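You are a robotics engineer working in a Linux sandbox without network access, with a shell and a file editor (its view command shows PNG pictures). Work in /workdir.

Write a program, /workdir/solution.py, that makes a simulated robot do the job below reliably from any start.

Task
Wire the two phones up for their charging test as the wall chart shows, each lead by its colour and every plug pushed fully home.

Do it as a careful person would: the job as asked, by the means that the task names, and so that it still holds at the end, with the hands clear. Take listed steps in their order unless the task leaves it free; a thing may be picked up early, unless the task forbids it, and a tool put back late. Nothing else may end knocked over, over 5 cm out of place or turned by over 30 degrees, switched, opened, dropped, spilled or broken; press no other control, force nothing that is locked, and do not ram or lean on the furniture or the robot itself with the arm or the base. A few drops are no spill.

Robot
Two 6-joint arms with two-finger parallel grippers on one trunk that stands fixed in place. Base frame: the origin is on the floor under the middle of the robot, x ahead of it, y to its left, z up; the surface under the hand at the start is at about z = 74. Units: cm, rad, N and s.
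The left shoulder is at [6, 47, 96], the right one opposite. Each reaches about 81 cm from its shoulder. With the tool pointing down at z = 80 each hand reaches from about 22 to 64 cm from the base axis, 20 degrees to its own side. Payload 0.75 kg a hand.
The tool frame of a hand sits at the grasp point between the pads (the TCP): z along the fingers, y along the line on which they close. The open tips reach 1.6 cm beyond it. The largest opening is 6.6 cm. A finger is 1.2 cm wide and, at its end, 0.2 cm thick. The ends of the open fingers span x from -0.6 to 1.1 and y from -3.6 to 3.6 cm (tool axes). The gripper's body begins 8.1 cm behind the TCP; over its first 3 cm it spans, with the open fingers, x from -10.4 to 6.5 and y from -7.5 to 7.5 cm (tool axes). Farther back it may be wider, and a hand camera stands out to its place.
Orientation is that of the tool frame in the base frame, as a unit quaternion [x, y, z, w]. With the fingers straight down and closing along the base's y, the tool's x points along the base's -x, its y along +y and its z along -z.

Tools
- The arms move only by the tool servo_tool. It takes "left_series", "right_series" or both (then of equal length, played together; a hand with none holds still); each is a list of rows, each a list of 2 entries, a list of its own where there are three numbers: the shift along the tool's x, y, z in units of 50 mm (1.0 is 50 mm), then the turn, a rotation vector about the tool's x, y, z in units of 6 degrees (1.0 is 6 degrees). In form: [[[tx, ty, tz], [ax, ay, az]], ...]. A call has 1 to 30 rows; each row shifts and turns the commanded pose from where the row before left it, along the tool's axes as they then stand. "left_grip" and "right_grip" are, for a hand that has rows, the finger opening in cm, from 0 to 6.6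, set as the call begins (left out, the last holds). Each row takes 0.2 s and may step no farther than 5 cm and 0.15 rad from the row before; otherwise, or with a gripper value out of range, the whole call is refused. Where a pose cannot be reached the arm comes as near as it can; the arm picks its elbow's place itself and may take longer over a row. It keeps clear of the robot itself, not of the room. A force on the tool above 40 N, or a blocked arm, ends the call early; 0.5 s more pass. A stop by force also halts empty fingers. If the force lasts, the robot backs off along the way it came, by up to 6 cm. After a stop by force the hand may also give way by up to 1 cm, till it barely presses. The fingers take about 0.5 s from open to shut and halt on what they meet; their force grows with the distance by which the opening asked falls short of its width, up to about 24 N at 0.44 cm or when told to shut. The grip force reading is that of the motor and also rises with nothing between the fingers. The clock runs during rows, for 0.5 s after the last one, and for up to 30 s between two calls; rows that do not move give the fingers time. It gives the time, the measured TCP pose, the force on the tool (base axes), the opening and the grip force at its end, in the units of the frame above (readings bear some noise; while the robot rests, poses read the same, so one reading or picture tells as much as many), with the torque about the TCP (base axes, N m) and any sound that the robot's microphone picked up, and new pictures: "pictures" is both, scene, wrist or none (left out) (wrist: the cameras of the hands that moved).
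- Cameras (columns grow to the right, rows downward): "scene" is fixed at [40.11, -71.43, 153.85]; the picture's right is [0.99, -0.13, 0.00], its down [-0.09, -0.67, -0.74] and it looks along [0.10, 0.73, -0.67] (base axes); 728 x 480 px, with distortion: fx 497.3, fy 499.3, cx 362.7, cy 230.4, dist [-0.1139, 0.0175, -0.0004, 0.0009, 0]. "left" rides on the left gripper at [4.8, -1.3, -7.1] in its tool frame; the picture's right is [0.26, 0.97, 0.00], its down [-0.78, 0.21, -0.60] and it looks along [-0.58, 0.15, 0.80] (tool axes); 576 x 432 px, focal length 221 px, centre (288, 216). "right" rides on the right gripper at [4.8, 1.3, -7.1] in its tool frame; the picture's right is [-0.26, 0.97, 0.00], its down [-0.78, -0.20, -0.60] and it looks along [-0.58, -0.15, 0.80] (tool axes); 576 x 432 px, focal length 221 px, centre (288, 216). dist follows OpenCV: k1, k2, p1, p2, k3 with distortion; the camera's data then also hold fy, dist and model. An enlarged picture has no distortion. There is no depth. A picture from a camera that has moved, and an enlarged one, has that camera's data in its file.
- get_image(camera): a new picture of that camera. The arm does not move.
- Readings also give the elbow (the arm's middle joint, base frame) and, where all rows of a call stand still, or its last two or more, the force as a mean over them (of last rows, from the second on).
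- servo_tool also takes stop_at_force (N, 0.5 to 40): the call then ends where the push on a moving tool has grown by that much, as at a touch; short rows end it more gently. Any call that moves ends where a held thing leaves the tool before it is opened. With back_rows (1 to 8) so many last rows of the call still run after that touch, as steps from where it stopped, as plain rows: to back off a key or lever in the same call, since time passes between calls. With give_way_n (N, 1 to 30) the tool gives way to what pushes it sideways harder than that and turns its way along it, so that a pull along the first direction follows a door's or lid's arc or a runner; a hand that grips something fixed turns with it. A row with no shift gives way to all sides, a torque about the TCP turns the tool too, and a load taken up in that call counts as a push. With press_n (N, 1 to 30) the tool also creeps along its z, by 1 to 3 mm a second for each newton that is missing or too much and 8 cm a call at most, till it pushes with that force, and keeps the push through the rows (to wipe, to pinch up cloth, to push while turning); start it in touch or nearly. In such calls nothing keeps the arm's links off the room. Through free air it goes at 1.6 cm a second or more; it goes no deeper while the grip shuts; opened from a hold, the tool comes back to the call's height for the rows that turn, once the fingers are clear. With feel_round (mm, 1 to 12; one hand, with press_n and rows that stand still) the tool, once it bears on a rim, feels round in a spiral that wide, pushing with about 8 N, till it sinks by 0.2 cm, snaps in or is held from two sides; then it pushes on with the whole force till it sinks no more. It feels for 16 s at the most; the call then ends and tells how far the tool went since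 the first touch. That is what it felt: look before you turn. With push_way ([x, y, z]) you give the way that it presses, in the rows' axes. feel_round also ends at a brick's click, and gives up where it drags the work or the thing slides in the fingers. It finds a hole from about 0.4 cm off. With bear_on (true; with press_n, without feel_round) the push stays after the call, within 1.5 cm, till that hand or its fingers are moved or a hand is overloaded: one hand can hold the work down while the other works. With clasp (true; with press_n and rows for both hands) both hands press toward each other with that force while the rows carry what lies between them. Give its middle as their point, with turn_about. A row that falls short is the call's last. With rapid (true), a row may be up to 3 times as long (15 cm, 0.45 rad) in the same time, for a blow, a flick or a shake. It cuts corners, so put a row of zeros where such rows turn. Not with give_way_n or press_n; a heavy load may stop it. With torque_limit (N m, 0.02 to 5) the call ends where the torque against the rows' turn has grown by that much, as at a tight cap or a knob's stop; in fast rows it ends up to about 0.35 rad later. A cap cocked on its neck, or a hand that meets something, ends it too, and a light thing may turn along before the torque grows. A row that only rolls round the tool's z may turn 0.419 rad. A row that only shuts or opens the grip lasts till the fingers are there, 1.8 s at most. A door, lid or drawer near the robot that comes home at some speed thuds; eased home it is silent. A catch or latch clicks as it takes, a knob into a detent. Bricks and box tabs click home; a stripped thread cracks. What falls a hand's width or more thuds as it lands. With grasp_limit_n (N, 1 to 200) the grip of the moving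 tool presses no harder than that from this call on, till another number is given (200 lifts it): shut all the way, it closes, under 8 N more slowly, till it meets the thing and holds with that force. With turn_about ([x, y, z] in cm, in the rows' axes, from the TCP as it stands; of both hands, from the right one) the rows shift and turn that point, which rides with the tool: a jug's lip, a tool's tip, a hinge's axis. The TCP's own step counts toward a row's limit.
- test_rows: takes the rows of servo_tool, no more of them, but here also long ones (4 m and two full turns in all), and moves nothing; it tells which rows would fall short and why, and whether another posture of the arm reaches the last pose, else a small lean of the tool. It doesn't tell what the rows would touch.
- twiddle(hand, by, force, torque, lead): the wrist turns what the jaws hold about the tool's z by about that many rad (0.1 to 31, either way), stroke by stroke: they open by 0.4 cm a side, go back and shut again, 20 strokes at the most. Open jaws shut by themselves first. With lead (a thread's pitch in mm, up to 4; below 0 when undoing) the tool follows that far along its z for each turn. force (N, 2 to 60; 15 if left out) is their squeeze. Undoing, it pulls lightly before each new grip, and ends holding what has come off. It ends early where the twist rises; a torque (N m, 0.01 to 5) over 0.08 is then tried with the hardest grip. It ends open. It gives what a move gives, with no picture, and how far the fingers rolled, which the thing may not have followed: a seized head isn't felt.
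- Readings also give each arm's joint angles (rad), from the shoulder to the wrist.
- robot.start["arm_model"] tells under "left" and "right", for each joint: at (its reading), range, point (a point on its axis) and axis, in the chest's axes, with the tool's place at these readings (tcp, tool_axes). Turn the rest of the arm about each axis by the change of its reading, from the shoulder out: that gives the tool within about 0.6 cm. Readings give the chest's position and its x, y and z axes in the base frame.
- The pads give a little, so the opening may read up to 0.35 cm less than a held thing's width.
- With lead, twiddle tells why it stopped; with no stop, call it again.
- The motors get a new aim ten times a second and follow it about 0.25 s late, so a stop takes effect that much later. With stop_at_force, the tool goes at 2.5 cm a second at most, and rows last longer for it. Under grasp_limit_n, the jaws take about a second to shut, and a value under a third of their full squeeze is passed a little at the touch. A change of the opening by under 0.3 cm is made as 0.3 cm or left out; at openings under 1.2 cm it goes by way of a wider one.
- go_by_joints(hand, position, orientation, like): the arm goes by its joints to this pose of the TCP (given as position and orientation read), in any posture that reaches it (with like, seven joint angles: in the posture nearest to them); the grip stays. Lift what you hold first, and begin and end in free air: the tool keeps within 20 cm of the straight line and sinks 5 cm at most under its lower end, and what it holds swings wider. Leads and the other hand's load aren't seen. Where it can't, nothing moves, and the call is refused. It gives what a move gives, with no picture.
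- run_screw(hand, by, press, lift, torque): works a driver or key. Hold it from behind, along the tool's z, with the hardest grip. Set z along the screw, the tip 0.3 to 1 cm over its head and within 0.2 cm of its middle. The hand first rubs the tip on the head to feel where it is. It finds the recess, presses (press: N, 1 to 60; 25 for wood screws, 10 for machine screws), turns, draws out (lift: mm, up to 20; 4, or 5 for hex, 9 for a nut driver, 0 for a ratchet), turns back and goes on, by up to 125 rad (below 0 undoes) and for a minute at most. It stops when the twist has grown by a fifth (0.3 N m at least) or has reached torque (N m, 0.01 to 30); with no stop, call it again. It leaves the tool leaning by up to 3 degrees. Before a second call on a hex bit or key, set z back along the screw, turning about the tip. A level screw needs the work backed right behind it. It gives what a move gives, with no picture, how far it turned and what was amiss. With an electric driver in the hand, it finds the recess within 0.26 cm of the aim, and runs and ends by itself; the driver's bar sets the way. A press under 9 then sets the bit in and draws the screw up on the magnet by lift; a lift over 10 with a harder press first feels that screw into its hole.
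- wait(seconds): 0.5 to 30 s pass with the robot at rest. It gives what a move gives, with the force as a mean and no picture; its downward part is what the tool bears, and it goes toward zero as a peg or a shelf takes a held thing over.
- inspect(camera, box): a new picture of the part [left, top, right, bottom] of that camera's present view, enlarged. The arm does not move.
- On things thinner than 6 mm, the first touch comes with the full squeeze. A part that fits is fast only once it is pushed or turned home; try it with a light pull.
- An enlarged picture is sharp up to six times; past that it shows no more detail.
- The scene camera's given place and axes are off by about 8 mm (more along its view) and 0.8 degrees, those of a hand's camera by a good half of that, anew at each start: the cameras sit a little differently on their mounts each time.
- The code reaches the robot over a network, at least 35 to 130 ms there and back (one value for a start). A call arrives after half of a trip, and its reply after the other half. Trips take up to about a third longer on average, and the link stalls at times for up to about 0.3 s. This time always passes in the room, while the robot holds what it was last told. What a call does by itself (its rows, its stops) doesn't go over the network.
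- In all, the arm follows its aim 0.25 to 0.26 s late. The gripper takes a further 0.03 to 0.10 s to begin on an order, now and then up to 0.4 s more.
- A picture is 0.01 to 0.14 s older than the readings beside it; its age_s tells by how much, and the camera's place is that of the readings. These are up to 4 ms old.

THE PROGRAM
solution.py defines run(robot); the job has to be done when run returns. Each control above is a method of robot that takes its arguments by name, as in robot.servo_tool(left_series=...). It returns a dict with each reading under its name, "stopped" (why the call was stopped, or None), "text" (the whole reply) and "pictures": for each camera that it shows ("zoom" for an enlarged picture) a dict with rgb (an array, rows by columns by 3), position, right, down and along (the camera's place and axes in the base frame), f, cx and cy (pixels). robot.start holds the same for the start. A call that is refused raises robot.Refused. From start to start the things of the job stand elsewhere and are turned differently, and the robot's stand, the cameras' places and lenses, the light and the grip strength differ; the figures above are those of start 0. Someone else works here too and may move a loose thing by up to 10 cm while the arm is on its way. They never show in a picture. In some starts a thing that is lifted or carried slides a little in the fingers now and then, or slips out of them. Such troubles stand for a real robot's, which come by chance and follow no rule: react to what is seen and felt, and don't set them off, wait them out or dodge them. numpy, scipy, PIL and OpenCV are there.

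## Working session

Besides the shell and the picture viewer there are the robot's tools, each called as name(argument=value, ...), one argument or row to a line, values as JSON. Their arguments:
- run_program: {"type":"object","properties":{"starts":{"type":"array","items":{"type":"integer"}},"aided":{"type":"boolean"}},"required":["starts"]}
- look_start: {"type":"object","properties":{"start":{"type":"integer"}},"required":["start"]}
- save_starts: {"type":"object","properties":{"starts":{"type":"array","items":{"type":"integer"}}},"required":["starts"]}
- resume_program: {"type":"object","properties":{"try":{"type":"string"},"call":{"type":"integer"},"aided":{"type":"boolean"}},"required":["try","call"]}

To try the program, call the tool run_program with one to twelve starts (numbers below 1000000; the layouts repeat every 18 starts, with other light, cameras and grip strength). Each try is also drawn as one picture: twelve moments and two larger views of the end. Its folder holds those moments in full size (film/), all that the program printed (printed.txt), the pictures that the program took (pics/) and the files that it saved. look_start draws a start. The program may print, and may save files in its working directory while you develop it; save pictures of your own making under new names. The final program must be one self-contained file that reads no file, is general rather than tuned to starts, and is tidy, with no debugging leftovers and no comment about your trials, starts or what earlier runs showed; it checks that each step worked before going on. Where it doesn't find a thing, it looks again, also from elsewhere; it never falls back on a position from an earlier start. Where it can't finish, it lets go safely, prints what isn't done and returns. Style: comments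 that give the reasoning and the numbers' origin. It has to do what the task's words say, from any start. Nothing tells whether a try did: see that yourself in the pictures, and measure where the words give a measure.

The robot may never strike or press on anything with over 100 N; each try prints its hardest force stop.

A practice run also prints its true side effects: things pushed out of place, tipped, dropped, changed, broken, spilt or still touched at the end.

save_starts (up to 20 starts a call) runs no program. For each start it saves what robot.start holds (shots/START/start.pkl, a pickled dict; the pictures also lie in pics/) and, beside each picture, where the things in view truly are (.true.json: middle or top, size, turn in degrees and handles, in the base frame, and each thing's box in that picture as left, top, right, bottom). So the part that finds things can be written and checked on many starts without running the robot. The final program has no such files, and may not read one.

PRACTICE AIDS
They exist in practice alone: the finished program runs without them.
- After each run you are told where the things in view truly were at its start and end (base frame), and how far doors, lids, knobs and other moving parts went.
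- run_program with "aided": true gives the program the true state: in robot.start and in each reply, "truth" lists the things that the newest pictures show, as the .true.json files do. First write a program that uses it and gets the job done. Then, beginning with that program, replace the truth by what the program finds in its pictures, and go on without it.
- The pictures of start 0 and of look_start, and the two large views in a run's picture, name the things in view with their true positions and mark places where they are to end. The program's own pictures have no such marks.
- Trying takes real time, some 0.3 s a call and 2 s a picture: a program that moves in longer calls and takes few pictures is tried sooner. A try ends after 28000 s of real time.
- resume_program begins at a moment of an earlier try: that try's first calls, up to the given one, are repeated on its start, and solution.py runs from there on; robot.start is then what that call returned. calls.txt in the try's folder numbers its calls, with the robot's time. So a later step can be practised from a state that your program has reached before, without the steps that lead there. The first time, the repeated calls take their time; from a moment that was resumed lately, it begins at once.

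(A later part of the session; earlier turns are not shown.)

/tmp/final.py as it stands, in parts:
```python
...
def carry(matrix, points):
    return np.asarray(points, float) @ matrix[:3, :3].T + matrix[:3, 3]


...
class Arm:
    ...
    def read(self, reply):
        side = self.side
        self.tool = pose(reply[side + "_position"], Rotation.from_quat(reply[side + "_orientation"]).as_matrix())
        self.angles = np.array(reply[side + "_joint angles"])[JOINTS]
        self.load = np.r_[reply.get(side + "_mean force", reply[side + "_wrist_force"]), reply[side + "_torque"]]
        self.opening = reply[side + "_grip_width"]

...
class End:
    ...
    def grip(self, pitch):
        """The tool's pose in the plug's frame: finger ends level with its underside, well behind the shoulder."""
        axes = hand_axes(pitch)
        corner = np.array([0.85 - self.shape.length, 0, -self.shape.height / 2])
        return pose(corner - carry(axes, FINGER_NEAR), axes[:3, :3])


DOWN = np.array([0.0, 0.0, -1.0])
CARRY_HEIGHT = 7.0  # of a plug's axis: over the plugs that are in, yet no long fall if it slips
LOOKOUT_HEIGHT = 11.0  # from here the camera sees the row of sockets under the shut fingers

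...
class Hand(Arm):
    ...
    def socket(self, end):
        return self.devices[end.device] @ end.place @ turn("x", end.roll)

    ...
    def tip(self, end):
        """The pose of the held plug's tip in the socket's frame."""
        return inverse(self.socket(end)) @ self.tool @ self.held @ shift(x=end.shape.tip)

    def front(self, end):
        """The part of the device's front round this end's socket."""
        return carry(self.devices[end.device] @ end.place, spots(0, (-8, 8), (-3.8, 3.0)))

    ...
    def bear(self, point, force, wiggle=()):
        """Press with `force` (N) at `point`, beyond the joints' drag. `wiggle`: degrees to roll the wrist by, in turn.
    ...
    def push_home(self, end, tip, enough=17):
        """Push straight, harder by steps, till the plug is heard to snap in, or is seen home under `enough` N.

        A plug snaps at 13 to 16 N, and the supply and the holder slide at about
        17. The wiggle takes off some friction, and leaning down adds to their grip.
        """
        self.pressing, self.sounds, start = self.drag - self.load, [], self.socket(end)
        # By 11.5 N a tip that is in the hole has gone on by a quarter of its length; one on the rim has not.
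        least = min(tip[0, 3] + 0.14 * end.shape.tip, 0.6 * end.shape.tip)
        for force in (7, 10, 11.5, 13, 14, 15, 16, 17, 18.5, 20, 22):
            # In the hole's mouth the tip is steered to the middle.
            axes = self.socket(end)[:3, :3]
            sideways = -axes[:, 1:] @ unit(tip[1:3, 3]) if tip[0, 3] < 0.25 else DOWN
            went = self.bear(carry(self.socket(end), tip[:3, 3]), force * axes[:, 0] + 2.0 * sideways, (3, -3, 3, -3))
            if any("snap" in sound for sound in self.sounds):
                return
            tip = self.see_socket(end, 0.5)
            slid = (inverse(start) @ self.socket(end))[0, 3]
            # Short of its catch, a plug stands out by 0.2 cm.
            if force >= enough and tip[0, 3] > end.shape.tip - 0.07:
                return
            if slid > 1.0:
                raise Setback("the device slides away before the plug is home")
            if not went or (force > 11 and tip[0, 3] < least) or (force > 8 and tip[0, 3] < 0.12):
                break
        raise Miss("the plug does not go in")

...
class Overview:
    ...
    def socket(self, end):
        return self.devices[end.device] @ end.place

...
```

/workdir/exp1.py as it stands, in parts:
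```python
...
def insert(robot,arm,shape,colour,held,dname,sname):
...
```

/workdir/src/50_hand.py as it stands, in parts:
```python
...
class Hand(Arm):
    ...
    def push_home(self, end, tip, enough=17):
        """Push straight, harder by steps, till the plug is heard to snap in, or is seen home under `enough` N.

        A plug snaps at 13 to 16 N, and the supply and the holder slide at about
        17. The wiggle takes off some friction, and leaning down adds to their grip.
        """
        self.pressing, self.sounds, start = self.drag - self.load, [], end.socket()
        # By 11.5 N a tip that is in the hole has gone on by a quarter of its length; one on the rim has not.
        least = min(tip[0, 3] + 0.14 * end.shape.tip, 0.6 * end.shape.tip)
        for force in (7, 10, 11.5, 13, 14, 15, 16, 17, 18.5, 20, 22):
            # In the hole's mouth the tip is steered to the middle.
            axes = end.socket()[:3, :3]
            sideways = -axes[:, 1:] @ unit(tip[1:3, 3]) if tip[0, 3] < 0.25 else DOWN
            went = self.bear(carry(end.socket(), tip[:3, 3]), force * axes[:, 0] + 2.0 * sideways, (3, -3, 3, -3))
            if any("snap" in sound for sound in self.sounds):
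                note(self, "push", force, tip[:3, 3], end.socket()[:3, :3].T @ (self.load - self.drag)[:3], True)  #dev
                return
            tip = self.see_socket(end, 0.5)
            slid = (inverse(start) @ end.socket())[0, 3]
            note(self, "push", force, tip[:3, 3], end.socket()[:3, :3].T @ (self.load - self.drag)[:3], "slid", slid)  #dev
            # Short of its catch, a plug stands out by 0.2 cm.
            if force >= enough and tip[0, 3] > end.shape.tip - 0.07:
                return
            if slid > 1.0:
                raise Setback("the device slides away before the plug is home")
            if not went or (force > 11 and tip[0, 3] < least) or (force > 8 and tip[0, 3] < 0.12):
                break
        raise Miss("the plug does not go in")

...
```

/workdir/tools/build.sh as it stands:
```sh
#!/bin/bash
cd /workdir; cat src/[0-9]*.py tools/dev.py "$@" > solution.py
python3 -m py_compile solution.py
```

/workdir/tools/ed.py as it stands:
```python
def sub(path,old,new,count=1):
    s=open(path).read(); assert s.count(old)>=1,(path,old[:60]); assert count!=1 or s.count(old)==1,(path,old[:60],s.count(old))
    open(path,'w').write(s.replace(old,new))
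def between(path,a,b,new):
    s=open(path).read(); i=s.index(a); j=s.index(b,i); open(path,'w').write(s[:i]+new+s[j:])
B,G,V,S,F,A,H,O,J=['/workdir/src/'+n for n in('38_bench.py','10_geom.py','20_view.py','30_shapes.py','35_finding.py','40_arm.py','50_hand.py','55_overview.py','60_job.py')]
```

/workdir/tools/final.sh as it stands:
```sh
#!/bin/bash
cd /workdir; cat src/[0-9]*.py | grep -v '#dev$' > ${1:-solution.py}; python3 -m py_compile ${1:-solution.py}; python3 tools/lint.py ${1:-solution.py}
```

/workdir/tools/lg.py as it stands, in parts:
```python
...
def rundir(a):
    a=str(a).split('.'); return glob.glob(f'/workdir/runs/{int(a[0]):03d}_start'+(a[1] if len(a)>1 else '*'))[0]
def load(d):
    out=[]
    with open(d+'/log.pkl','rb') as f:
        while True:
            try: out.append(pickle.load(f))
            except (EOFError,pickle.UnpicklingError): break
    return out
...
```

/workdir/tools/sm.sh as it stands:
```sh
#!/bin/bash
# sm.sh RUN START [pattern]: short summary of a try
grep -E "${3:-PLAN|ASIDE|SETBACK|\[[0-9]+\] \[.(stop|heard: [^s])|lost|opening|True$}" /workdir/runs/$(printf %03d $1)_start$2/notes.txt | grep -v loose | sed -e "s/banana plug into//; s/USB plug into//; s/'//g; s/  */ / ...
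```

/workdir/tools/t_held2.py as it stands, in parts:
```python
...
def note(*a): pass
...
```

```bash
cd /workdir && python3 - <<'E'
exec(open('tools/ed.py').read())
sub(H,'''            went = self.bear(carry(end.socket(), tip[:3, 3]), force * axes[:, 0] + 2.0 * sideways, (3, -3, 3, -3))
            if any("snap" in sound for sound in self.sounds):
                note(self, "push", force, tip[:3, 3], end.socket()[:3, :3].T @ (self.load - self.drag)[:3], True)  #dev
                return
''','''            point = carry(end.socket(), tip[:3, 3])
            went = self.bear(point, force * axes[:, 0] + 2.0 * sideways, WIGGLE)
            if any("snap" in sound for sound in self.sounds):
                note(self, "push", force, tip[:3, 3], end.socket()[:3, :3].T @ (self.load - self.drag)[:3], True)  #dev
                # The catch takes 0.15 cm before the shoulder meets the front.
                self.bear(point, 13 * axes[:, 0] + 2.0 * DOWN, WIGGLE)
                return
''')
sub(H,'''LOOKOUT_HEIGHT = 11.0''','''WIGGLE = (3, -3, 3, -3)  # degrees of roll during a push, which take off some of the friction
LOOKOUT_HEIGHT = 11.0''')
sub(H,'''        17. The wiggle takes off some friction, and leaning down adds to their grip.''','''        17. Leaning down adds to their grip on the mat.''')
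E
bash tools/build.sh && bash tools/final.sh /tmp/final.py
```

```text
undefined set()
unused [] []
attrs never read set()
self-attrs undefined set()
long []
```

run_program(
  starts=[2,10,11,12,15,16,17,6],
  aided=true,
)

```text
start 2: the program ran to its end; ended at 915 s after 609 calls; force stops 0; side effects: none; picture: runs/032_start2/film.png
truly, at the start (base frame, cm): red lead middle [29.6, 0.0, 74.3]; red banana plug middle [41.8, -2.6, 74.5], turned -121.0 degrees; red banana plug middle [37.7, -9.5, 74.5], turned -121.0 degrees; black lead middle [34.0, 10.6, 74.3]; black banana plug middle [46.4, 11.9, 74.5], turned -103.0 degrees; black banana plug middle [44.7, 4.1, 74.5], turned -103.0 degrees; blue lead middle [27.1, -17.4, 74.2]; blue wide usb plug middle [39.0, -15.1, 74.5], turned -99.0 degrees; blue small usb plug middle [37.8, -23.0, 74.4], turned -99.0 degrees; white lead middle [30.0, -33.2, 74.2]; white wide usb plug middle [41.6, -29.6, 74.5], turned -92.0 degrees; white small usb plug middle [41.3, -37.6, 74.4], turned -92.0 degrees; charge meter middle [58.0, -9.5, 78.8], turned -90.0 degrees; bench supply middle [63.8, 11.0, 81.5], turned -77.0 degrees; phone holder middle [61.3, -33.0, 76.3], turned -98.0 degrees
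truly, at the end (base frame, cm): red lead middle [40.8, 0.1, 76.1]; red banana plug middle [54.3, 5.5, 78.0], turned -76.0 degrees; red banana plug middle [50.0, -6.5, 78.0], turned -90.0 degrees; black lead middle [40.2, 5.8, 75.8]; black banana plug middle [52.6, 11.3, 78.0], turned -76.0 degrees; black banana plug middle [50.0, -2.0, 78.0], turned -91.0 degrees; blue lead middle [40.3, -27.1, 76.0]; blue wide usb plug middle [49.7, -17.0, 78.0], turned -90.0 degrees; blue small usb plug middle [51.6, -37.1, 78.0], turned -100.0 degrees; white lead middle [40.6, -19.8, 76.2]; white wide usb plug middle [49.7, -12.3, 78.0], turned -90.0 degrees; white small usb plug middle [53.2, -26.3, 78.0], turned -98.0 degrees; phone holder middle [61.3, -33.0, 76.3], turned -98.0 degrees

start 10: the program ran to its end; ended at 782 s after 550 calls; force stops 1, the hardest at 40 N; side effects: none; picture: runs/032_start10/film.png
truly, at the start (base frame, cm): red lead middle [33.1, -4.9, 74.4]; red banana plug middle [45.0, -1.0, 74.5], turned -88.0 degrees; red banana plug middle [44.9, -9.0, 74.5], turned -91.0 degrees; black lead middle [31.9, 3.2, 74.4]; black banana plug middle [39.6, 13.0, 74.5], turned -55.0 degrees; black banana plug middle [43.9, 6.2, 74.5], turned -59.0 degrees; blue lead middle [39.6, -24.8, 74.2]; blue wide usb plug middle [49.6, -18.1, 74.5], turned -76.0 degrees; blue small usb plug middle [51.6, -25.8, 74.4], turned -76.0 degrees; white lead middle [37.1, -40.4, 74.2]; white wide usb plug middle [46.1, -32.3, 74.5], turned -67.0 degrees; white small usb plug middle [49.2, -39.6, 74.4], turned -67.0 degrees; charge meter middle [60.6, -10.0, 78.8], turned -90.0 degrees; bench supply middle [65.6, 9.9, 81.5], turned -81.0 degrees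; phone holder middle [65.0, -34.0, 76.3], turned -99.0 degrees
truly, at the end (base frame, cm): red lead middle [42.7, -0.2, 76.3]; red banana plug middle [55.6, 5.4, 78.0], turned -81.0 degrees; red banana plug middle [52.6, -7.1, 78.0], turned -90.0 degrees; black lead middle [42.3, 3.8, 76.0]; black banana plug middle [54.7, 11.3, 78.0], turned -81.0 degrees; black banana plug middle [52.6, -2.6, 78.0], turned -90.0 degrees; blue lead middle [43.5, -27.9, 75.9]; blue wide usb plug middle [52.4, -17.6, 78.0], turned -90.0 degrees; blue small usb plug middle [55.3, -38.1, 77.9], turned -101.0 degrees; white lead middle [43.9, -21.0, 76.2]; white wide usb plug middle [52.4, -12.9, 78.0], turned -89.0 degrees; white small usb plug middle [57.0, -27.3, 78.0], turned -99.0 degrees

start 11: the program ran to its end; ended at 761 s after 501 calls; force stops 0; side effects: none; picture: runs/032_start11/film.png
truly, at the start (base frame, cm): red lead middle [32.4, 0.4, 74.3]; red banana plug middle [43.8, 5.5, 74.5], turned -85.0 degrees; red banana plug middle [44.5, -2.5, 74.5], turned -85.0 degrees; black lead middle [31.1, 18.5, 74.3]; black banana plug middle [42.4, 23.7, 74.5], turned -84.0 degrees; black banana plug middle [43.2, 15.7, 74.5], turned -84.0 degrees; blue lead middle [30.5, -18.1, 74.2]; blue wide usb plug middle [37.2, -8.1, 74.5], turned -53.0 degrees; blue small usb plug middle [42.0, -14.5, 74.4], turned -53.0 degrees; white lead middle [31.0, -29.6, 74.2]; white wide usb plug middle [42.4, -25.6, 74.5], turned -90.0 degrees; white small usb plug middle [42.4, -33.6, 74.4], turned -90.0 degrees; charge meter middle [57.5, -0.8, 78.8], turned -87.0 degrees; bench supply middle [60.6, 22.0, 81.5], turned -70.0 degrees; phone holder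 middle [61.4, -24.5, 76.3], turned -89.0 degrees
truly, at the end (base frame, cm): red lead middle [39.3, 7.7, 76.0]; red banana plug middle [51.7, 15.5, 78.0], turned -69.0 degrees; red banana plug middle [49.3, 1.7, 78.0], turned -87.0 degrees; black lead middle [38.1, 12.5, 76.1]; black banana plug middle [49.6, 21.1, 78.0], turned -69.0 degrees; black banana plug middle [49.1, 6.2, 78.0], turned -86.0 degrees; blue lead middle [40.9, -20.2, 76.0]; blue wide usb plug middle [49.7, -8.8, 78.0], turned -86.0 degrees; blue small usb plug middle [52.6, -30.0, 78.0], turned -90.0 degrees; white lead middle [40.1, -12.1, 76.1]; white wide usb plug middle [49.4, -4.2, 78.0], turned -86.0 degrees; bench supply middle [60.6, 22.0, 81.5], turned -70.0 degrees

start 12: the program ran to its end; ended at 1020 s after 697 calls; force stops 0; side effects: none; picture: runs/032_start12/film.png
truly, at the start (base frame, cm): red lead middle [33.3, 0.8, 74.3]; red banana plug middle [45.8, 1.4, 74.5], turned -106.0 degrees; red banana plug middle [43.6, -6.3, 74.5], turned -106.0 degrees; black lead middle [30.2, 15.2, 74.3]; black banana plug middle [42.6, 13.4, 74.5], turned -117.0 degrees; black banana plug middle [38.9, 6.3, 74.5], turned -117.0 degrees; blue lead middle [34.3, -22.0, 74.2]; blue wide usb plug middle [43.5, -14.2, 74.5], turned -69.0 degrees; blue small usb plug middle [46.4, -21.6, 74.4], turned -69.0 degrees; white lead middle [32.0, -38.4, 74.2]; white wide usb plug middle [42.7, -32.9, 74.5], turned -82.0 degrees; white small usb plug middle [43.9, -40.8, 74.4], turned -82.0 degrees; charge meter middle [57.7, -8.6, 78.8], turned -88.0 degrees; bench supply middle [61.3, 13.0, 81.5], turned -79.0 degrees; phone holder middle [63.2, -33.1, 76.3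], turned -85.0 degrees
truly, at the end (base frame, cm): red lead middle [39.1, 0.8, 76.0]; red banana plug middle [51.5, 8.0, 78.0], turned -79.0 degrees; red banana plug middle [49.6, -5.9, 78.0], turned -88.0 degrees; black lead middle [38.6, 5.8, 76.0]; black banana plug middle [50.3, 13.9, 78.0], turned -79.0 degrees; black banana plug middle [49.4, -1.4, 78.0], turned -88.0 degrees; blue lead middle [42.5, -29.0, 76.0]; blue small usb plug middle [54.8, -39.4, 78.0], turned -86.0 degrees; white lead middle [41.6, -22.6, 75.9]; white wide usb plug middle [49.4, -11.6, 78.0], turned -90.0 degrees; white small usb plug middle [53.8, -28.5, 78.1], turned -84.0 degrees

start 15: the program ran to its end; ended at 976 s after 685 calls; force stops 0; side effects: none; picture: runs/032_start15/film.png
truly, at the start (base frame, cm): red lead middle [33.8, -12.0, 74.3]; red banana plug middle [42.3, -2.9, 74.5], turned -62.0 degrees; red banana plug middle [46.1, -9.9, 74.5], turned -62.0 degrees; black lead middle [33.0, 3.5, 74.3]; black banana plug middle [41.7, 12.4, 74.5], turned -63.0 degrees; black banana plug middle [45.4, 5.3, 74.5], turned -63.0 degrees; blue lead middle [28.7, -24.7, 74.2]; blue wide usb plug middle [38.7, -18.0, 74.5], turned -76.0 degrees; blue small usb plug middle [40.7, -25.8, 74.4], turned -76.0 degrees; white lead middle [26.2, -43.9, 74.2]; white wide usb plug middle [33.4, -34.2, 74.5], turned -56.0 degrees; white small usb plug middle [37.9, -40.8, 74.4], turned -56.0 degrees; charge meter middle [58.0, -9.5, 78.8], turned -90.0 degrees; phone holder middle [57.4, -32.8, 76.3], turned -92.0 degrees
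truly, at the end (base frame, cm): red lead middle [42.7, 2.2, 76.1]; red banana plug middle [57.2, 6.5, 78.0], turned -92.0 degrees; red banana plug middle [50.0, -6.5, 78.0], turned -90.0 degrees; black lead middle [43.0, 7.5, 76.0]; black banana plug middle [57.5, 12.5, 78.0], turned -92.0 degrees; black banana plug middle [50.0, -2.0, 78.0], turned -90.0 degrees; blue lead middle [38.7, -27.1, 75.9]; blue wide usb plug middle [49.7, -17.0, 78.0], turned -89.0 degrees; blue small usb plug middle [48.3, -38.0, 77.9], turned -92.0 degrees; white lead middle [38.3, -18.7, 76.0]; white wide usb plug middle [49.7, -12.3, 78.0], turned -90.0 degrees; white small usb plug middle [48.6, -27.0, 78.0], turned -92.0 degrees; phone holder middle [57.4, -32.8, 76.3], turned -92.0 degrees

start 16: the program ran to its end; ended at 684 s after 466 calls; force stops 0; side effects: none; picture: runs/032_start16/film.png
truly, at the start (base frame, cm): red lead middle [29.9, 0.9, 74.4]; red banana plug middle [36.8, 10.1, 74.5], turned -63.0 degrees; red banana plug middle [43.3, 3.5, 74.5], turned -63.0 degrees; black lead middle [30.2, 22.8, 74.3]; black banana plug middle [41.4, 28.3, 74.5], turned -82.0 degrees; black banana plug middle [42.5, 20.4, 74.5], turned -82.0 degrees; blue lead middle [26.6, -3.0, 74.3]; blue wide usb plug middle [38.7, -4.1, 74.6], turned -112.0 degrees; blue small usb plug middle [35.3, -11.2, 74.4], turned -114.0 degrees; white lead middle [34.5, -20.6, 74.2]; white wide usb plug middle [46.6, -20.7, 74.5], turned -110.0 degrees; white small usb plug middle [43.9, -28.2, 74.4], turned -110.0 degrees; phone holder middle [61.8, -24.1, 76.3], turned -97.0 degrees; charge meter middle [58.0, 0.7, 78.8], turned -100.0 degrees; bench supply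 middle [60.9, 20.6, 81.5], turned -89.0 degrees
truly, at the end (base frame, cm): red lead middle [41.3, 6.7, 76.0]; red banana plug middle [50.4, 17.4, 78.0], turned -89.0 degrees; red banana plug middle [50.7, 5.0, 78.0], turned -100.0 degrees; black lead middle [39.5, 16.6, 76.1]; black banana plug middle [50.3, 23.4, 78.0], turned -89.0 degrees; black banana plug middle [51.5, 9.5, 78.0], turned -100.0 degrees; blue lead middle [43.3, -12.9, 76.0]; blue wide usb plug middle [48.5, -5.2, 78.0], turned -101.0 degrees; blue small usb plug middle [52.3, -28.4, 78.0], turned -99.0 degrees; white lead middle [41.0, -8.9, 76.1]; white wide usb plug middle [49.3, -0.6, 78.0], turned -100.0 degrees; white small usb plug middle [53.7, -17.5, 78.0], turned -98.0 degrees; bench supply middle [60.9, 20.6, 81.5], turned -89.0 degrees

start 17: the program ran to its end; ended at 720 s after 493 calls; force stops 0; side effects: none; picture: runs/032_start17/film.png
truly, at the start (base frame, cm): red lead middle [34.5, 1.5, 74.3]; red banana plug middle [46.4, 5.3, 74.5], turned -91.0 degrees; red banana plug middle [46.3, -2.7, 74.5], turned -91.0 degrees; black lead middle [34.2, 27.6, 74.3]; black banana plug middle [46.7, 26.7, 74.5], turned -113.0 degrees; black banana plug middle [43.6, 19.3, 74.5], turned -113.0 degrees; blue lead middle [34.1, -8.4, 74.4]; blue wide usb plug middle [46.0, -6.1, 74.5], turned -101.0 degrees; blue small usb plug middle [44.4, -13.9, 74.4], turned -101.0 degrees; white lead middle [25.6, -13.5, 74.2]; white wide usb plug middle [37.6, -12.0, 74.5], turned -102.0 degrees; white small usb plug middle [36.0, -19.8, 74.4], turned -102.0 degrees; phone holder middle [55.9, -22.9, 76.3], turned -89.0 degrees; charge meter middle [58.0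, 0.5, 78.8], turned -90.0 degrees; bench supply middle [61.8, 18.7, 81.5], turned -89.0 degrees
truly, at the end (base frame, cm): red lead middle [39.1, 9.9, 76.0]; red banana plug middle [51.3, 15.4, 78.0], turned -89.0 degrees; red banana plug middle [50.0, 3.5, 78.0], turned -90.0 degrees; black lead middle [39.1, 14.9, 76.1]; black banana plug middle [51.1, 21.4, 78.0], turned -88.0 degrees; black banana plug middle [50.0, 8.0, 78.0], turned -90.0 degrees; blue lead middle [38.2, -17.4, 76.3]; blue wide usb plug middle [49.7, -7.0, 78.0], turned -89.0 degrees; blue small usb plug middle [47.1, -28.5, 78.0], turned -90.0 degrees; white lead middle [37.5, -9.4, 76.0]; white wide usb plug middle [49.7, -2.3, 78.0], turned -90.0 degrees; white small usb plug middle [46.9, -17.5, 78.0], turned -89.0 degrees; phone holder middle [56.0, -22.9, 76.3], turned -89.0 degrees

start 6: the program ran to its end; ended at 858 s after 582 calls; force stops 0; side effects: none; picture: runs/032_start6/film.png
truly, at the start (base frame, cm): red lead middle [31.5, -3.6, 74.3]; red banana plug middle [41.5, 5.6, 74.5], turned -62.0 degrees; red banana plug middle [42.5, -2.0, 74.6], turned -56.0 degrees; black lead middle [36.0, 22.8, 74.3]; black banana plug middle [46.5, 29.5, 74.5], turned -76.0 degrees; black banana plug middle [48.4, 21.7, 74.5], turned -76.0 degrees; blue lead middle [31.6, -8.0, 74.3]; blue wide usb plug middle [44.6, -8.5, 74.5], turned -105.0 degrees; blue small usb plug middle [40.2, -14.7, 74.4], turned -105.0 degrees; white lead middle [28.6, -32.8, 74.2]; white wide usb plug middle [37.7, -24.8, 74.5], turned -68.0 degrees; white small usb plug middle [40.7, -32.3, 74.4], turned -68.0 degrees; charge meter middle [58.0, 0.5, 78.8], turned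 -90.0 degrees; bench supply middle [67.1, 19.1, 81.5], turned -93.0 degrees; phone holder middle [57.7, -25.0, 76.3], turned -90.0 degrees
truly, at the end (base frame, cm): red lead middle [44.2, 6.3, 76.2]; red banana plug middle [56.4, 16.7, 78.0], turned -93.0 degrees; red banana plug middle [50.0, 3.5, 78.0], turned -89.0 degrees; black lead middle [42.4, 17.3, 76.0]; black banana plug middle [56.7, 22.7, 78.0], turned -93.0 degrees; black banana plug middle [50.0, 8.0, 78.0], turned -90.0 degrees; blue lead middle [42.0, -14.7, 76.7]; blue wide usb plug middle [49.6, -6.9, 77.9], turned -94.0 degrees; blue small usb plug middle [48.7, -30.5, 78.0], turned -91.0 degrees; white lead middle [38.7, -10.0, 75.8]; white wide usb plug middle [49.7, -2.3, 78.0], turned -89.0 degrees; white small usb plug middle [48.8, -19.5, 78.0], turned -90.0 degrees; phone holder middle [57.7, -25.0, 76.3], turned -90.0 degrees
```

```bash
cd /workdir; cp -r src old/src_032; for s in 2 10 11 12 15 16 17 6; do echo "== $s"; cat runs/032_start$s/printed.txt; bash tools/sm.sh 32 $s 'PLAN|ASIDE|SETBACK|MISS|stop|pop|lost|opening|RESYNC|UPPER|thud|reach'; done
```

```text
== 2
52 R PLAN blue wide meter OUT B 0.77 right 52 0 0.77
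103 R PLAN white wide meter OUT A 0.74 right 52 0 0.74
167 L PLAN black supply MINUS 0.95 left 52 0 0.95
219 L ASIDE black meter MINUS [48.13 1.84 74.55] [ 0. 0. -4.4] [47. 8. 74.55] [ 0. 0. -0.7] 64 False
252 L ASIDE black meter MINUS [48.46 6.55 74.55] [0. 0. 2.9] [48. 10. 74.55] [ 0. 0. -0.7] 64 False
279 L PLAN red supply PLUS 0.76 left 46 -15 0.76
324 L PLAN black meter MINUS 0.86 left 46 -30 0.86
337 L opening 0.22
339 L SETBACK black meter MINUS the fingers have missed the plug
362 L PLAN black meter MINUS 0.85 left 46 -30 0.85
430 R ASIDE white small holder white phone [ 41.69 -38.45 74.41] [ 0. 0. -55.2] [ 40. -41. 74.41] [ 0. 0. -8.8] 64 False
450 R PLAN blue small holder blue phone 0.81 right 46 0 0.81
488 R PLAN white small holder white phone 0.98 right 58 0 0.97
526 L PLAN red meter PLUS 0.65 left 58 -30 0.74
== 10
52 R PLAN blue wide meter OUT B 0.71 right 40 0 0.73
105 R PLAN white wide meter OUT A 0.32 right 76 0 0.64
169 L PLAN red meter PLUS 0.49 right 46 15 0.55
 [184] [stopped in row 12 (left hand): the force on the tool passed its limit at 40 N (the readings are from after the]
201 R MISS the tip slid past the hole
261 L ASIDE black meter MINUS [44.28 6.51 74.55] [ 0. 0. 34.4] [43. 9. 74.55] [0. 0. 0.] 64 False
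282 L PLAN red supply PLUS 0.66 left 46 -15 0.77
327 L PLAN black meter MINUS 0.63 left 58 -30 0.78
378 L PLAN black supply MINUS 0.95 left 52 0 0.95
419 R ASIDE white small holder white phone [ 48.97 -38.65 74.41] [ 0. 0. -45.9] [ 48. -42. 74.41] [ 0. 0. -8.9] 56 False
437 R PLAN blue small holder blue phone 0.72 right 70 0 0.72
481 R PLAN white small holder white phone 0.98 right 58 0 0.97
== 11
53 R PLAN blue wide meter OUT B 0.78 right 70 0 0.89
112 L PLAN red supply PLUS 0.95 left 52 0 0.95
154 L PLAN red meter PLUS 0.88 left 46 -15 0.9
204 L PLAN black supply MINUS 0.95 left 52 0 0.95
255 R PLAN white wide meter OUT A 0.75 right 46 0 0.78
283 R MISS the tip slid past the hole
323 R ASIDE white small holder white phone [ 43.84 -32.5 74.41] [ 0. 0. -57.6] [ 40. -34. 74.41] [0. 0. 1.9] 64 False
344 R PLAN blue small holder blue phone 0.81 right 46 0 0.81
380 R PLAN white small holder white phone 0.98 right 58 0 0.97
422 L PLAN black meter MINUS 0.91 left 58 0 0.91
== 12
64 L PLAN red meter PLUS 0.59 right 52 15 0.81
121 L PLAN black supply MINUS 0.75 left 46 0 0.95
171 L ASIDE black meter MINUS [42.79 3. 74.55] [ 0. 0. -23.4] [38. 9. 74.55] [0. 0. 2.5] 64 False
200 L ASIDE black meter MINUS [39.74 4.79 74.55] [ 0. 0. -38.3] [38. 10. 74.55] [0. 0. 2.5] 64 False
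221 L PLAN red supply PLUS 0.87 left 52 0 0.95
229 L SETBACK red supply PLUS the plug is not where it was
241 L PLAN black meter MINUS 0.7 left 70 -15 0.89
297 L PLAN red supply PLUS 0.8 left 52 0 0.95
316 L SETBACK red supply PLUS another cord lies across the plug
335 R ASIDE white small holder white phone [ 45.3 -40.77 74.41] [0. 0. 7.9] [ 39. -38. 74.41] [0. 0. 5.7] 76 False
364 R ASIDE white wide meter OUT A [ 43.85 -32.9 74.48] [ 0. 0. -1.1] [ 46. -29. 74.48] [0. 0. 1.7] 64 False
385 R PLAN blue small holder blue phone 0.71 right 70 0 0.74
435 R ASIDE blue wide meter OUT B [ 44.4 -13.6 74.48] [ 0. 0. 64.1] [ 48. -20. 74.48] [0. 0. 1.7] 64 False
459 R PLAN white wide meter OUT A 0.69 right 52 0 0.69
512 R ASIDE blue wide meter OUT B [43.64 -9.87 74.48] [ 0. 0. 59.1] [ 47. -17. 74.48] [0. 0. 2.5] 82 True
535 R PLAN blue wide meter OUT B 0.6 right 70 0 0.74
588 R PLAN white small holder white phone 0.8 right 40 0 0.8
626 L PLAN red supply PLUS 0.84 left 52 0 0.95
== 15
55 R PLAN blue wide meter OUT B 0.78 right 52 0 0.79
118 L PLAN black supply MINUS 0.95 left 52 0 0.95
171 L ASIDE black meter MINUS [48.33 2.67 74.55] [ 0. 0. -32.1] [43. 8. 74.55] [0. 0. 0.2] 64 False
194 L PLAN red supply PLUS 0.0 None 0 0 0.74
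194 R ASIDE red supply PLUS [43.19 -2.2 74.55] [ 0. 0. 28.7] [39. 6. 74.55] [ 0. 0. -2.1] 64 False
 [212] [right hand out of reach, approached as far as the arm can: row 2 (row 2: the arm is stretched; short by 1.2 cm]
 [213] [right hand out of reach, approached as far as the arm can: row 1 (row 1: the arm is stretched; short by 1.6 cm]
 [214] [right hand out of reach, approached as far as the arm can: row 1 (row 1: the arm is stretched; short by 2.5 cm]
221 L PLAN red meter PLUS 0.77 right 40 15 0.77
 [222] [left hand out of reach, approached as far as the arm can: row 2 (row 2: the arm would meet the other arm; shor]
 [223] [left hand out of reach, approached as far as the arm can: row 1 (row 1: the arm would meet the other arm; shor]
 [224] [left hand out of reach, approached as far as the arm can: row 1 (row 1: the arm would meet the other arm; shor]
227 R RESYNC [-0.02 -2.03 -0.87]
238 L RESYNC [4.01 3.15 0.89]
283 L ASIDE black meter MINUS [43.83 5.44 74.55] [ 0. 0. -52.2] [43. -1. 74.55] [0. 0. 0.1] 64 False
306 L PLAN red supply PLUS 0.58 left 52 0 0.74
349 L PLAN black meter MINUS 0.64 left 52 -15 0.85
399 R ASIDE white wide meter OUT A [ 34.52 -33.46 74.48] [ 0. 0. 33.9] [ 39. -30. 74.48] [0. 0. 0.] 82 True
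419 R PLAN white wide meter OUT A 0.77 right 58 0 0.83
449 R MISS the plug does not go in
480 R ASIDE white small holder white phone [ 38.08 -40.56 74.41] [ 0. 0. -71.1] [ 45. -42. 74.41] [ 0. 0. -2.] 56 False
498 R PLAN blue small holder blue phone 0.57 right 76 0 0.57
541 R ASIDE white small holder white phone [ 44.63 -40.86 74.41] [ 0. 0. -53.] [ 40. -42. 74.41] [ 0. 0. -2.] 82 True
557 R PLAN white small holder white phone 0.94 right 52 0 0.94
== 16
52 R PLAN blue wide meter OUT B 0.77 right 58 0 0.8
110 L PLAN red meter PLUS 0.7 left 64 0 0.92
159 L PLAN red supply PLUS 0.95 left 52 0 0.95
200 L PLAN black meter MINUS 0.91 left 58 0 0.91
249 L PLAN black supply MINUS 0.95 left 52 0 0.95
293 R PLAN white wide meter OUT A 0.4 right 46 0 0.91
338 R ASIDE white small holder white phone [ 44.22 -25.26 74.41] [ 0. 0. -52.7] [ 39. -27. 74.41] [ 0. 0. -6.5] 64 False
358 R PLAN blue small holder blue phone 0.98 right 58 0 0.97
397 R PLAN white small holder white phone 0.98 right 58 0 0.97
== 17
53 R PLAN blue small holder blue phone 0.88 right 46 0 0.88
92 R PLAN white small holder white phone 0.98 right 58 0 0.97
142 L PLAN red supply PLUS 0.95 left 52 0 0.95
187 L PLAN red meter PLUS 0.86 left 52 0 0.91
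237 L PLAN black meter MINUS 0.77 left 70 0 0.89
288 L PLAN black supply MINUS 0.95 left 52 0 0.95
331 R ASIDE white wide meter OUT A [ 39.32 -12.7 74.48] [ 0. 0. -4.3] [39. -8. 74.48] [ 0. 0. -0.2] 82 True
348 R ASIDE white wide meter OUT A [39.91 -7.39 74.48] [ 0. 0. 17.5] [40. -3. 74.48] [ 0. 0. -0.2] 82 True
371 R PLAN blue wide meter OUT B 0.66 right 64 0 0.82
417 R PLAN white wide meter OUT A 0.63 right 40 0 0.64
== 6
52 R PLAN blue wide meter OUT B 0.91 right 58 0 0.91
115 L PLAN red supply PLUS 0.9 left 52 0 0.95
159 L PLAN black meter MINUS 0.89 left 52 0 0.89
205 L PLAN red meter PLUS 0.71 right 46 30 0.92
217 R RESYNC [-0.42 1.34 1.6 ]
221 R RESYNC [ 0.5 -1.1 -1.83]
265 L PLAN black supply MINUS 0.8 left 40 0 0.8
315 R ASIDE blue small holder blue phone [ 40.2 -13.79 74.41] [ 0. 0. -70.8] [ 47. -14. 74.41] [ 0. 0. -0.2] 64 False
336 R PLAN white wide meter OUT A 0.54 right 52 0 0.77
382 R ASIDE white small holder white phone [ 41.04 -30.03 74.41] [ 0. 0. -63.5] [ 45. -25. 74.41] [ 0. 0. -0.2] 64 False
400 R PLAN blue small holder blue phone 0.69 right 46 0 0.88
440 R ASIDE white small holder white phone [ 45.55 -25.52 74.41] [ 0. 0. -43.5] [ 47. -17. 74.41] [0. 0. 0.] 82 True
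456 R PLAN white small holder white phone 0.98 right 58 0 0.97
```

```bash
cd /workdir && for s in 2 10 11 12 15 16 17 6; do echo "== $s"; grep SEATED runs/032_start$s/notes.txt | sed -e "s/banana plug into//; s/USB plug into//; s/  */ /g; s/SEATED //" | cut -d'(' -f1; done
```

```text
== 2
573 L red meter PLUS [ 0.01 -0.01 -0. ] [-0.8 -0.1 0. ] 0.93 53 
577 L black meter MINUS [ 0.01 0.01 -0.01] [ 0.5 -0.8 -1.4] 0.91 50 
581 L red supply PLUS [ 0.11 -0.01 -0.01] [ 0.8 -0.5 -0.3] 0.87 47 
585 L black supply MINUS [ 0.18 -0.01 0.01] [2.5 0.4 2.5] 0.49 31 
589 L black supply MINUS [-0.18 -0.01 0.04] [-6.3 2.8 0.7] 0.58 35 
594 R blue small holder blue phone [0.02 0.03 0.01] [ 0.2 -0.7 -1.7] 1.0 57 
598 R white small holder white phone [ 0.01 -0.01 0. ] [-0.5 1.7 0.1] 1.0 57 
602 R blue wide meter OUT B [0.02 0. 0.03] [ 0.4 -3.4 0.6] 1.0 90 
606 R white wide meter OUT A [-0.05 0.01 0.08] [ 0.3 -3.2 0.6] 1.0 91 
== 10
518 R blue small holder blue phone [-0.21 0. 0.04] [ 0. 3.1 -2.4] 1.0 63 
522 R white small holder white phone [-0.07 -0. 0.03] [0.8 1.7 0.1] 0.98 57 
526 R blue wide meter OUT B [-0.03 0. 0.07] [ 0.3 -3.2 0.4] 1.0 88 
530 R white wide meter OUT A [-0.06 0.01 0.1 ] [ 1.8 -4.1 1.2] 1.0 94 
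534 R red meter PLUS [ 0.05 -0. -0.02] [-3.7 -1.4 0.1] 1.0 55 
539 L black meter MINUS [-0. -0.03 -0.02] [ 0.5 -0.4 -0.6] 0.96 65 
543 L red supply PLUS [ 0.06 0.02 -0.02] [ 1.1 -0.5 0.3] 1.0 57 
547 L black supply MINUS [ 0.06 0.02 -0.03] [-0.1 -1.4 0.3] 0.91 60 
== 11
469 L red meter PLUS [-0.03 0. -0. ] [-0.8 -0.3 -0.2] 0.95 54 
473 L black meter MINUS [ 0.06 0.05 -0.02] [ 2.4 -0.8 1.1] 0.9 54 
477 L red supply PLUS [ 0.05 -0. -0.01] [ 0.5 -0.4 -0. ] 0.93 54 
481 L black supply MINUS [ 0.05 -0.01 -0.01] [ 0.7 -0.6 0.1] 0.86 50 
486 R blue small holder blue phone [-0.03 0.03 0. ] [ 0.4 0.3 -0.9] 0.96 53 
490 R white small holder white phone [-0.03 0. 0.02] [ 0. 1.2 -0.1] 1.0 57 
494 R blue wide meter OUT B [ 0.04 -0.01 0.03] [ 0.6 -4.3 0.6] 1.0 93 
498 R white wide meter OUT A [-0.08 0.02 0.08] [ 0.4 -2.5 1.1] 0.99 86 
== 12
665 L black meter MINUS [ 0. 0.02 -0.02] [2.3 0.1 0.2] 0.89 54 
669 L red supply PLUS [ 0.04 0.02 -0.02] [ 1.7 -0.8 0.6] 0.97 57 
673 L black supply MINUS [ 0.08 0.04 -0.01] [ 1.1 -0.7 0.9] 0.95 54 
678 R blue small holder blue phone [-0.05 -0.01 0.01] [ 1.2 0.8 -1. ] 0.98 60 
682 R white small holder white phone [-0.13 -0.02 0.02] [0.2 4. 0.2] 0.98 50 
686 R blue wide meter OUT B [0.03 0. 0.04] [ 0.3 -3.4 1.2] 1.0 92 
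690 R white wide meter OUT A [-0.14 0.04 0.09] [-0. -3.7 -1.9] 0.99 90 
694 R red meter PLUS [ 0.02 -0. -0.01] [-1. -0.7 0.1] 1.0 56 
== 15
594 R blue small holder blue phone [-0.22 0.08 0. ] [ -1.5 -2.8 -10.3] 1.0 62 
598 R blue small holder blue phone [-0.19 0.08 -0. ] [ -1. -3. -10.3] 1.0 71 
624 R white small holder white phone [-0.05 -0. 0.02] [ 0.1 0.9 -0.4] 1.0 57 
628 R blue wide meter OUT B [0.05 0.01 0.01] [ 0.1 -4. 1.2] 0.99 89 
632 R white wide meter OUT A [-0.06 0.02 0.09] [ 0.7 -3. 0.8] 1.0 91 
636 R red meter PLUS [-0.01 0. 0. ] [ 0.1 -0.6 0.4] 0.96 53 
641 L black meter MINUS [-0.03 -0.02 0. ] [-0.7 -0.4 -0.4] 0.91 51 
645 L red supply PLUS [0. 0. 0.] [-1.1 0.5 -0.4] 1.0 57 
649 L black supply MINUS [ 0.03 -0. -0. ] [ 0.1 -0.3 0. ] 0.98 56 
653 L black meter MINUS [-0.04 -0.02 0. ] [-0.6 -0.1 -0.3] 0.93 50 
657 L red supply PLUS [0.01 0. 0. ] [-1.1 0.4 -0.4] 0.98 55 
661 L black supply MINUS [ 0.02 -0. -0. ] [ 0. -0.2 0.1] 0.98 56 
666 R blue small holder blue phone [-0.03 -0. 0. ] [ 0.4 -1.8 -0.2] 1.0 63 
670 R white small holder white phone [-0.05 -0.01 0.02] [ 0.1 1. -0.4] 0.98 55 
674 R blue wide meter OUT B [0.04 0.01 0.02] [ 0.1 -3.9 1.2] 1.0 90 
678 R white wide meter OUT A [-0.05 0.02 0.09] [ 0.7 -3.1 0.9] 1.0 91 
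682 R red meter PLUS [0. 0. 0.] [ 0.1 -0.7 0.3] 0.95 52 
== 16
434 R blue small holder blue phone [-0.08 0.01 0.02] [ 0.8 1. -1.4] 1.0 58 
438 R white small holder white phone [-0.07 0. 0.03] [ 0.4 2.3 -0.3] 0.98 56 
442 R blue wide meter OUT B [0.03 0.03 0.04] [ 0.9 -2.9 -0.3] 1.0 91 
446 R white wide meter OUT A [-0.08 0.04 0.09] [ 0.8 -2.5 0.9] 1.0 88 
451 L red meter PLUS [-0.01 0.03 -0.01] [ 2.2 -0.5 1.2] 0.97 59 
455 L black meter MINUS [0.15 0.06 0.01] [ 3.1 -5.2 0.7] 0.87 55 
459 L red supply PLUS [ 0.06 0. -0.01] [ 1.2 -0.5 0.3] 0.88 53 
463 L black supply MINUS [ 0.04 0.05 -0.02] [3.1 0.4 1.1] 0.8 47 
== 17
461 R blue small holder blue phone [-0.02 0.01 0.01] [-0.8 -0.1 -0.8] 0.98 56 
465 R white small holder white phone [-0.02 -0. 0. ] [ 0.2 -1.1 -0.4] 1.0 60 
469 R blue wide meter OUT B [ 0.02 -0.01 0.03] [ 0.4 -2.6 1.3] 1.0 92 
473 R white wide meter OUT A [-0.05 0.01 0.08] [ 0.9 -1.9 0.2] 1.0 87 
478 L red meter PLUS [ 0.01 0.02 -0.01] [ 0.6 -0.9 0.1] 1.0 56 
482 L black meter MINUS [ 0.05 0.04 -0.01] [ 2.5 -0.5 0.8] 0.85 52 
486 L red supply PLUS [ 0.1 0.01 -0.01] [ 0.9 -0.3 0.1] 0.93 52 
490 L black supply MINUS [ 0.08 0.03 -0.02] [ 2.9 -1. 1. ] 0.93 53 
== 6
492 R blue small holder blue phone [-0.14 0.06 0.02] [-0.6 0.3 -9.1] 0.96 54 
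496 R blue small holder blue phone [-0.12 0.05 0.02] [-1.2 0.1 -9.3] 0.93 57 
521 R white small holder white phone [-0.06 -0. 0.03] [-1. 1.2 -0.3] 1.0 61 
525 R blue wide meter OUT B [-0.11 0.05 0.06] [ 0. -4.9 -4.2] 1.0 91 
529 R white wide meter OUT A [-0.07 0.01 0.09] [ 0.5 -2.5 0.9] 1.0 91 
533 R red meter PLUS [ 0.03 -0.02 0. ] [-1.2 -0.3 1.1] 1.0 54 
538 L black meter MINUS [ 0.16 -0.01 0.03] [-2.2 -4.5 -1. ] 0.83 48 
542 L red supply PLUS [ 0.08 0.01 -0.01] [ 1. -0.6 0.4] 0.86 49 
546 L black supply MINUS [ 0.07 0.01 -0.01] [ 0.2 -0.8 0.5] 0.71 37 
550 L black meter MINUS [ 0.02 0.05 -0.02] [ 2.1 -0.5 0.9] 0.96 55 
554 L red supply PLUS [ 0.07 0.01 -0.01] [ 1.2 -0.4 0.4] 0.84 48 
558 L black supply MINUS [ 0.08 0.02 -0.01] [ 0.4 -0.8 0.6] 0.77 40 
563 R blue small holder blue phone [-0.03 0.02 -0. ] [ 1.1 0.1 -0.6] 0.93 51 
567 R white small holder white phone [-0.03 0. 0.02] [ 0.9 0.7 -0.1] 0.98 56 
571 R blue wide meter OUT B [-0.11 0.05 0.07] [-0.1 -5. -4.1] 1.0 91 
575 R white wide meter OUT A [-0.07 0.01 0.09] [ 0.2 -2.5 0.9] 1.0 90 
579 R red meter PLUS [ 0.05 -0.02 0. ] [-1.5 -0.5 1.1] 1.0 54 
```

```bash
cd /workdir && sed -n '/^169 L PLAN/,/^20[0-9]/p' runs/032_start10/notes.txt | cut -c1-200; python3 - <<'E'
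import sys; sys.path.insert(0,'tools')
from lg import *
L=load(rundir('32.10'))
for n in (183,184,185): print(n,L[n][1],{k:(len(v) if isinstance(v,list) else v) for k,v in L[n][2].items()}); print(L[n][3]['text'][:1500])
E
grep -n "" runs/032_start10/calls.txt | sed -n 183,187p | cut -c1-200; ls runs/032_start10/film
```

```text
169 L PLAN red banana plug into meter PLUS 0.49 right 46 15 0.55
172 R plug [45.49 -9.49 74.68] [ 0.1 -0.3 -1.1] off [ 0.13 -0.13  0.13] 1.0 89
174 R plug [45.4  -9.48 74.8 ] [-0.1  0.1 -1.2] off [-0.09  0.01  0.12] 1.0 83
174 R take [ 0.39 -0.54  2.15] [ 0.39 -0.55  2.16] [-0.2 -0.4 -0.3] [-2.22 -3.41  2.34]
176 R plug [45.5  -9.47 74.78] [ 0.4 -0.3 -1. ] off [ 0.1   0.01 -0.02] 0.99 76
176 R take [-0.08  0.09  0.12] [-0.08  0.09  0.11] [-0.6  0.4 -0.3] [-2.81 -4.9   5.08]
181 R tip [-5.59 -0.15  5.75] [-1.  -0.3 -0.7] (0.97, 184)
   [184] ['stopped in row 12 (left hand): the force on the tool passed its limit at 40 N (the readings are from after the']
184 L hold touch [0. 0. 0.] [-16.92  11.65  22.9 ] 2.32
186 L hold [-2.15 -2.22  0.23] [ 0.87 -0.36 13.93]
189 R tip [-2.81  0.19  0.11] [-0.2 -0.5  0.5] (0.99, 106)
191 R tip [-1.06 -0.18 -0.2 ] [-0.5  0.3 -0. ] (0.96, 110)
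193 R tip [-0.11 -0.42  0.61] [ 0.5 -0.2 -0.4] (0.95, 105)
195 R tip [-0.89  0.1  -0.16] [-0.3  0.3  0.6] (0.97, 112)
197 R tip [-0.07 -0.49  0.4 ] [ 0.2 -0.1 -0.6] (0.94, 104)
199 R tip [-0.67 -0.24  0.13] [-0.4 -0.4  0.1] (0.96, 109)
201 R tip [ 0.05  0.13 -0.48] [-0.3  0.4  0.3] (0.96, 114)
183 servo_tool {'left_series': 18, 'left_grip': 0.0}
clock: 261.0
left_position: [55.89, -3.35, 89.24]
left_orientation: [0.123, 0.908, -0.249, 0.313]
left_wrist_force: [-5.1, 6.6, 0.4]
left_torque: [0.06, 0.06, 0.01]
left_grip_width: 0.0
left_grip_force: 22.6
left_joint angles: [0.785, 0.895, 0.0, 0.92, 0.033, 0.503, 0.494]
left_elbow: [25.2, 27.79, 110.09]
right_position: [44.2, -7.04, 79.08]
right_orientation: [0.066, 0.928, 0.137, 0.341]
right_wrist_force: [-3.2, -3.7, 1.9]
right_torque: [0.06, -0.01, -0.03]
right_grip_width: 0.99
right_grip_force: 33.8
right_joint angles: [0.958, 0.675, 0.0, 1.719, -1.335, 0.436, 2.269]
right_elbow: [19.49, -27.88, 115.68]
left joints allow a turn about the tool's z of: [3.491, -2.443]
chest position: [-0.01, -0.01, 96.0]
chest axes: [[1.0, 0.0, 0.0], [0.0, 1.0, 0.0], [0.0, 0.0, 1.0]]
184 servo_tool {'left_series': 12}
clock: 263.9
left_position: [56.41, -4.52, 86.36]
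left_orientation: [0.126, 0.892, -0.269, 0.34]
left_wrist_force: [2.5, -3.6, -0.4]
left_mean force: [-16.92, 11.65, 22.9]
left_torque: [0.08, 0.06, -0.01]
left_grip_width: 0.0
left_grip_force: 0.0
left_joint angles: [0.792, 0.96, 0.0, 0.932, 0.037, 0.353, 0.483]
left_elbow: [25.69, 27.11, 108.3]
right_position: [44.24, -7.03, 79.09]
right_orientation: [0.067, 0.928, 0.136, 0.341]
right_wrist_force: [-0.3, 0.2, -0.8]
right_mean force: [-2.65, -3.42, 1.18]
right_torque: [0.08, 0.0, 0.05]
right_grip_width: 0.99
right_grip_force: 33.2
right_joint angles: [0.956, 0.675, 0.0, 1.717, -1.333, 0.436, 2.267]
right_elbow: [19.49, -27.88, 115.68]
left joints allow a turn about the tool's z of: [3.491, -2.618]
chest position: [-0.01, -0.01, 96.0]
chest axes: [[1.0, -0.0001, 0.0], [0.0001, 1.0, 0.0], [0.0, 0.0, 1.0]]
stops so far: 1, the hardest at 40 N
stopped in row 12 (left hand): the force on the tool passed its limit at 40 N (the readings are from after the stop); the commanded pose is now the measured one
185 servo_tool {'left_series': 6}
clock: 265.7
left_position: [53.95, -5.85, 85.24]
left_orientation: [0.142, 0.898, -0.264, 0.322]
left_wrist_force: [3.1, -3.4, 0.4]
left_mean force: [2.32, -2.82, 0.07]
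left_torque: [0.02, 0.06, -0.01]
left_grip_width: 0.0
left_grip_force: 0.0
left_joint angles: [0.831, 0.96, 0.0, 0.955, 0.031, 0.37, 0.49]
left_elbow: [24.91, 26.29, 108.4]
right_position: [44.24, -7.03, 79.09]
right_orientation: [0.067, 0.928, 0.136, 0.341]
right_wrist_force: [-0.6, -0.3, 0.3]
right_mean force: [-0.34, -0.51, -0.45]
right_torque: [0.06, 0.02, 0.07]
right_grip_width: 0.99
right_grip_force: 32.9
right_joint angles: [0.956, 0.675, 0.0, 1.717, -1.333, 0.436, 2.267]
right_elbow: [19.49, -27.88, 115.68]
left joints allow a turn about the tool's z of: [3.491, -2.618]
chest position: [-0.01, -0.01, 96.0]
chest axes: [[1.0, 0.0, 0.0], [0.0, 1.0, 0.0], [0.0, 0.0, 1.0]]
stops so far: 1, the hardest at 40 N
183:183 261.0 s servo_tool
184:184 263.9 s servo_tool
185:185 265.7 s servo_tool
186:186 267.6 s servo_tool
187:187 270.2 s servo_tool
00_0s.png
01_35s.png
02_59s.png
03_99s.png
04_138s.png
05_204s.png
06_257s.png
07_358s.png
08_496s.png
09_645s.png
10_717s.png
11_782s.png
```

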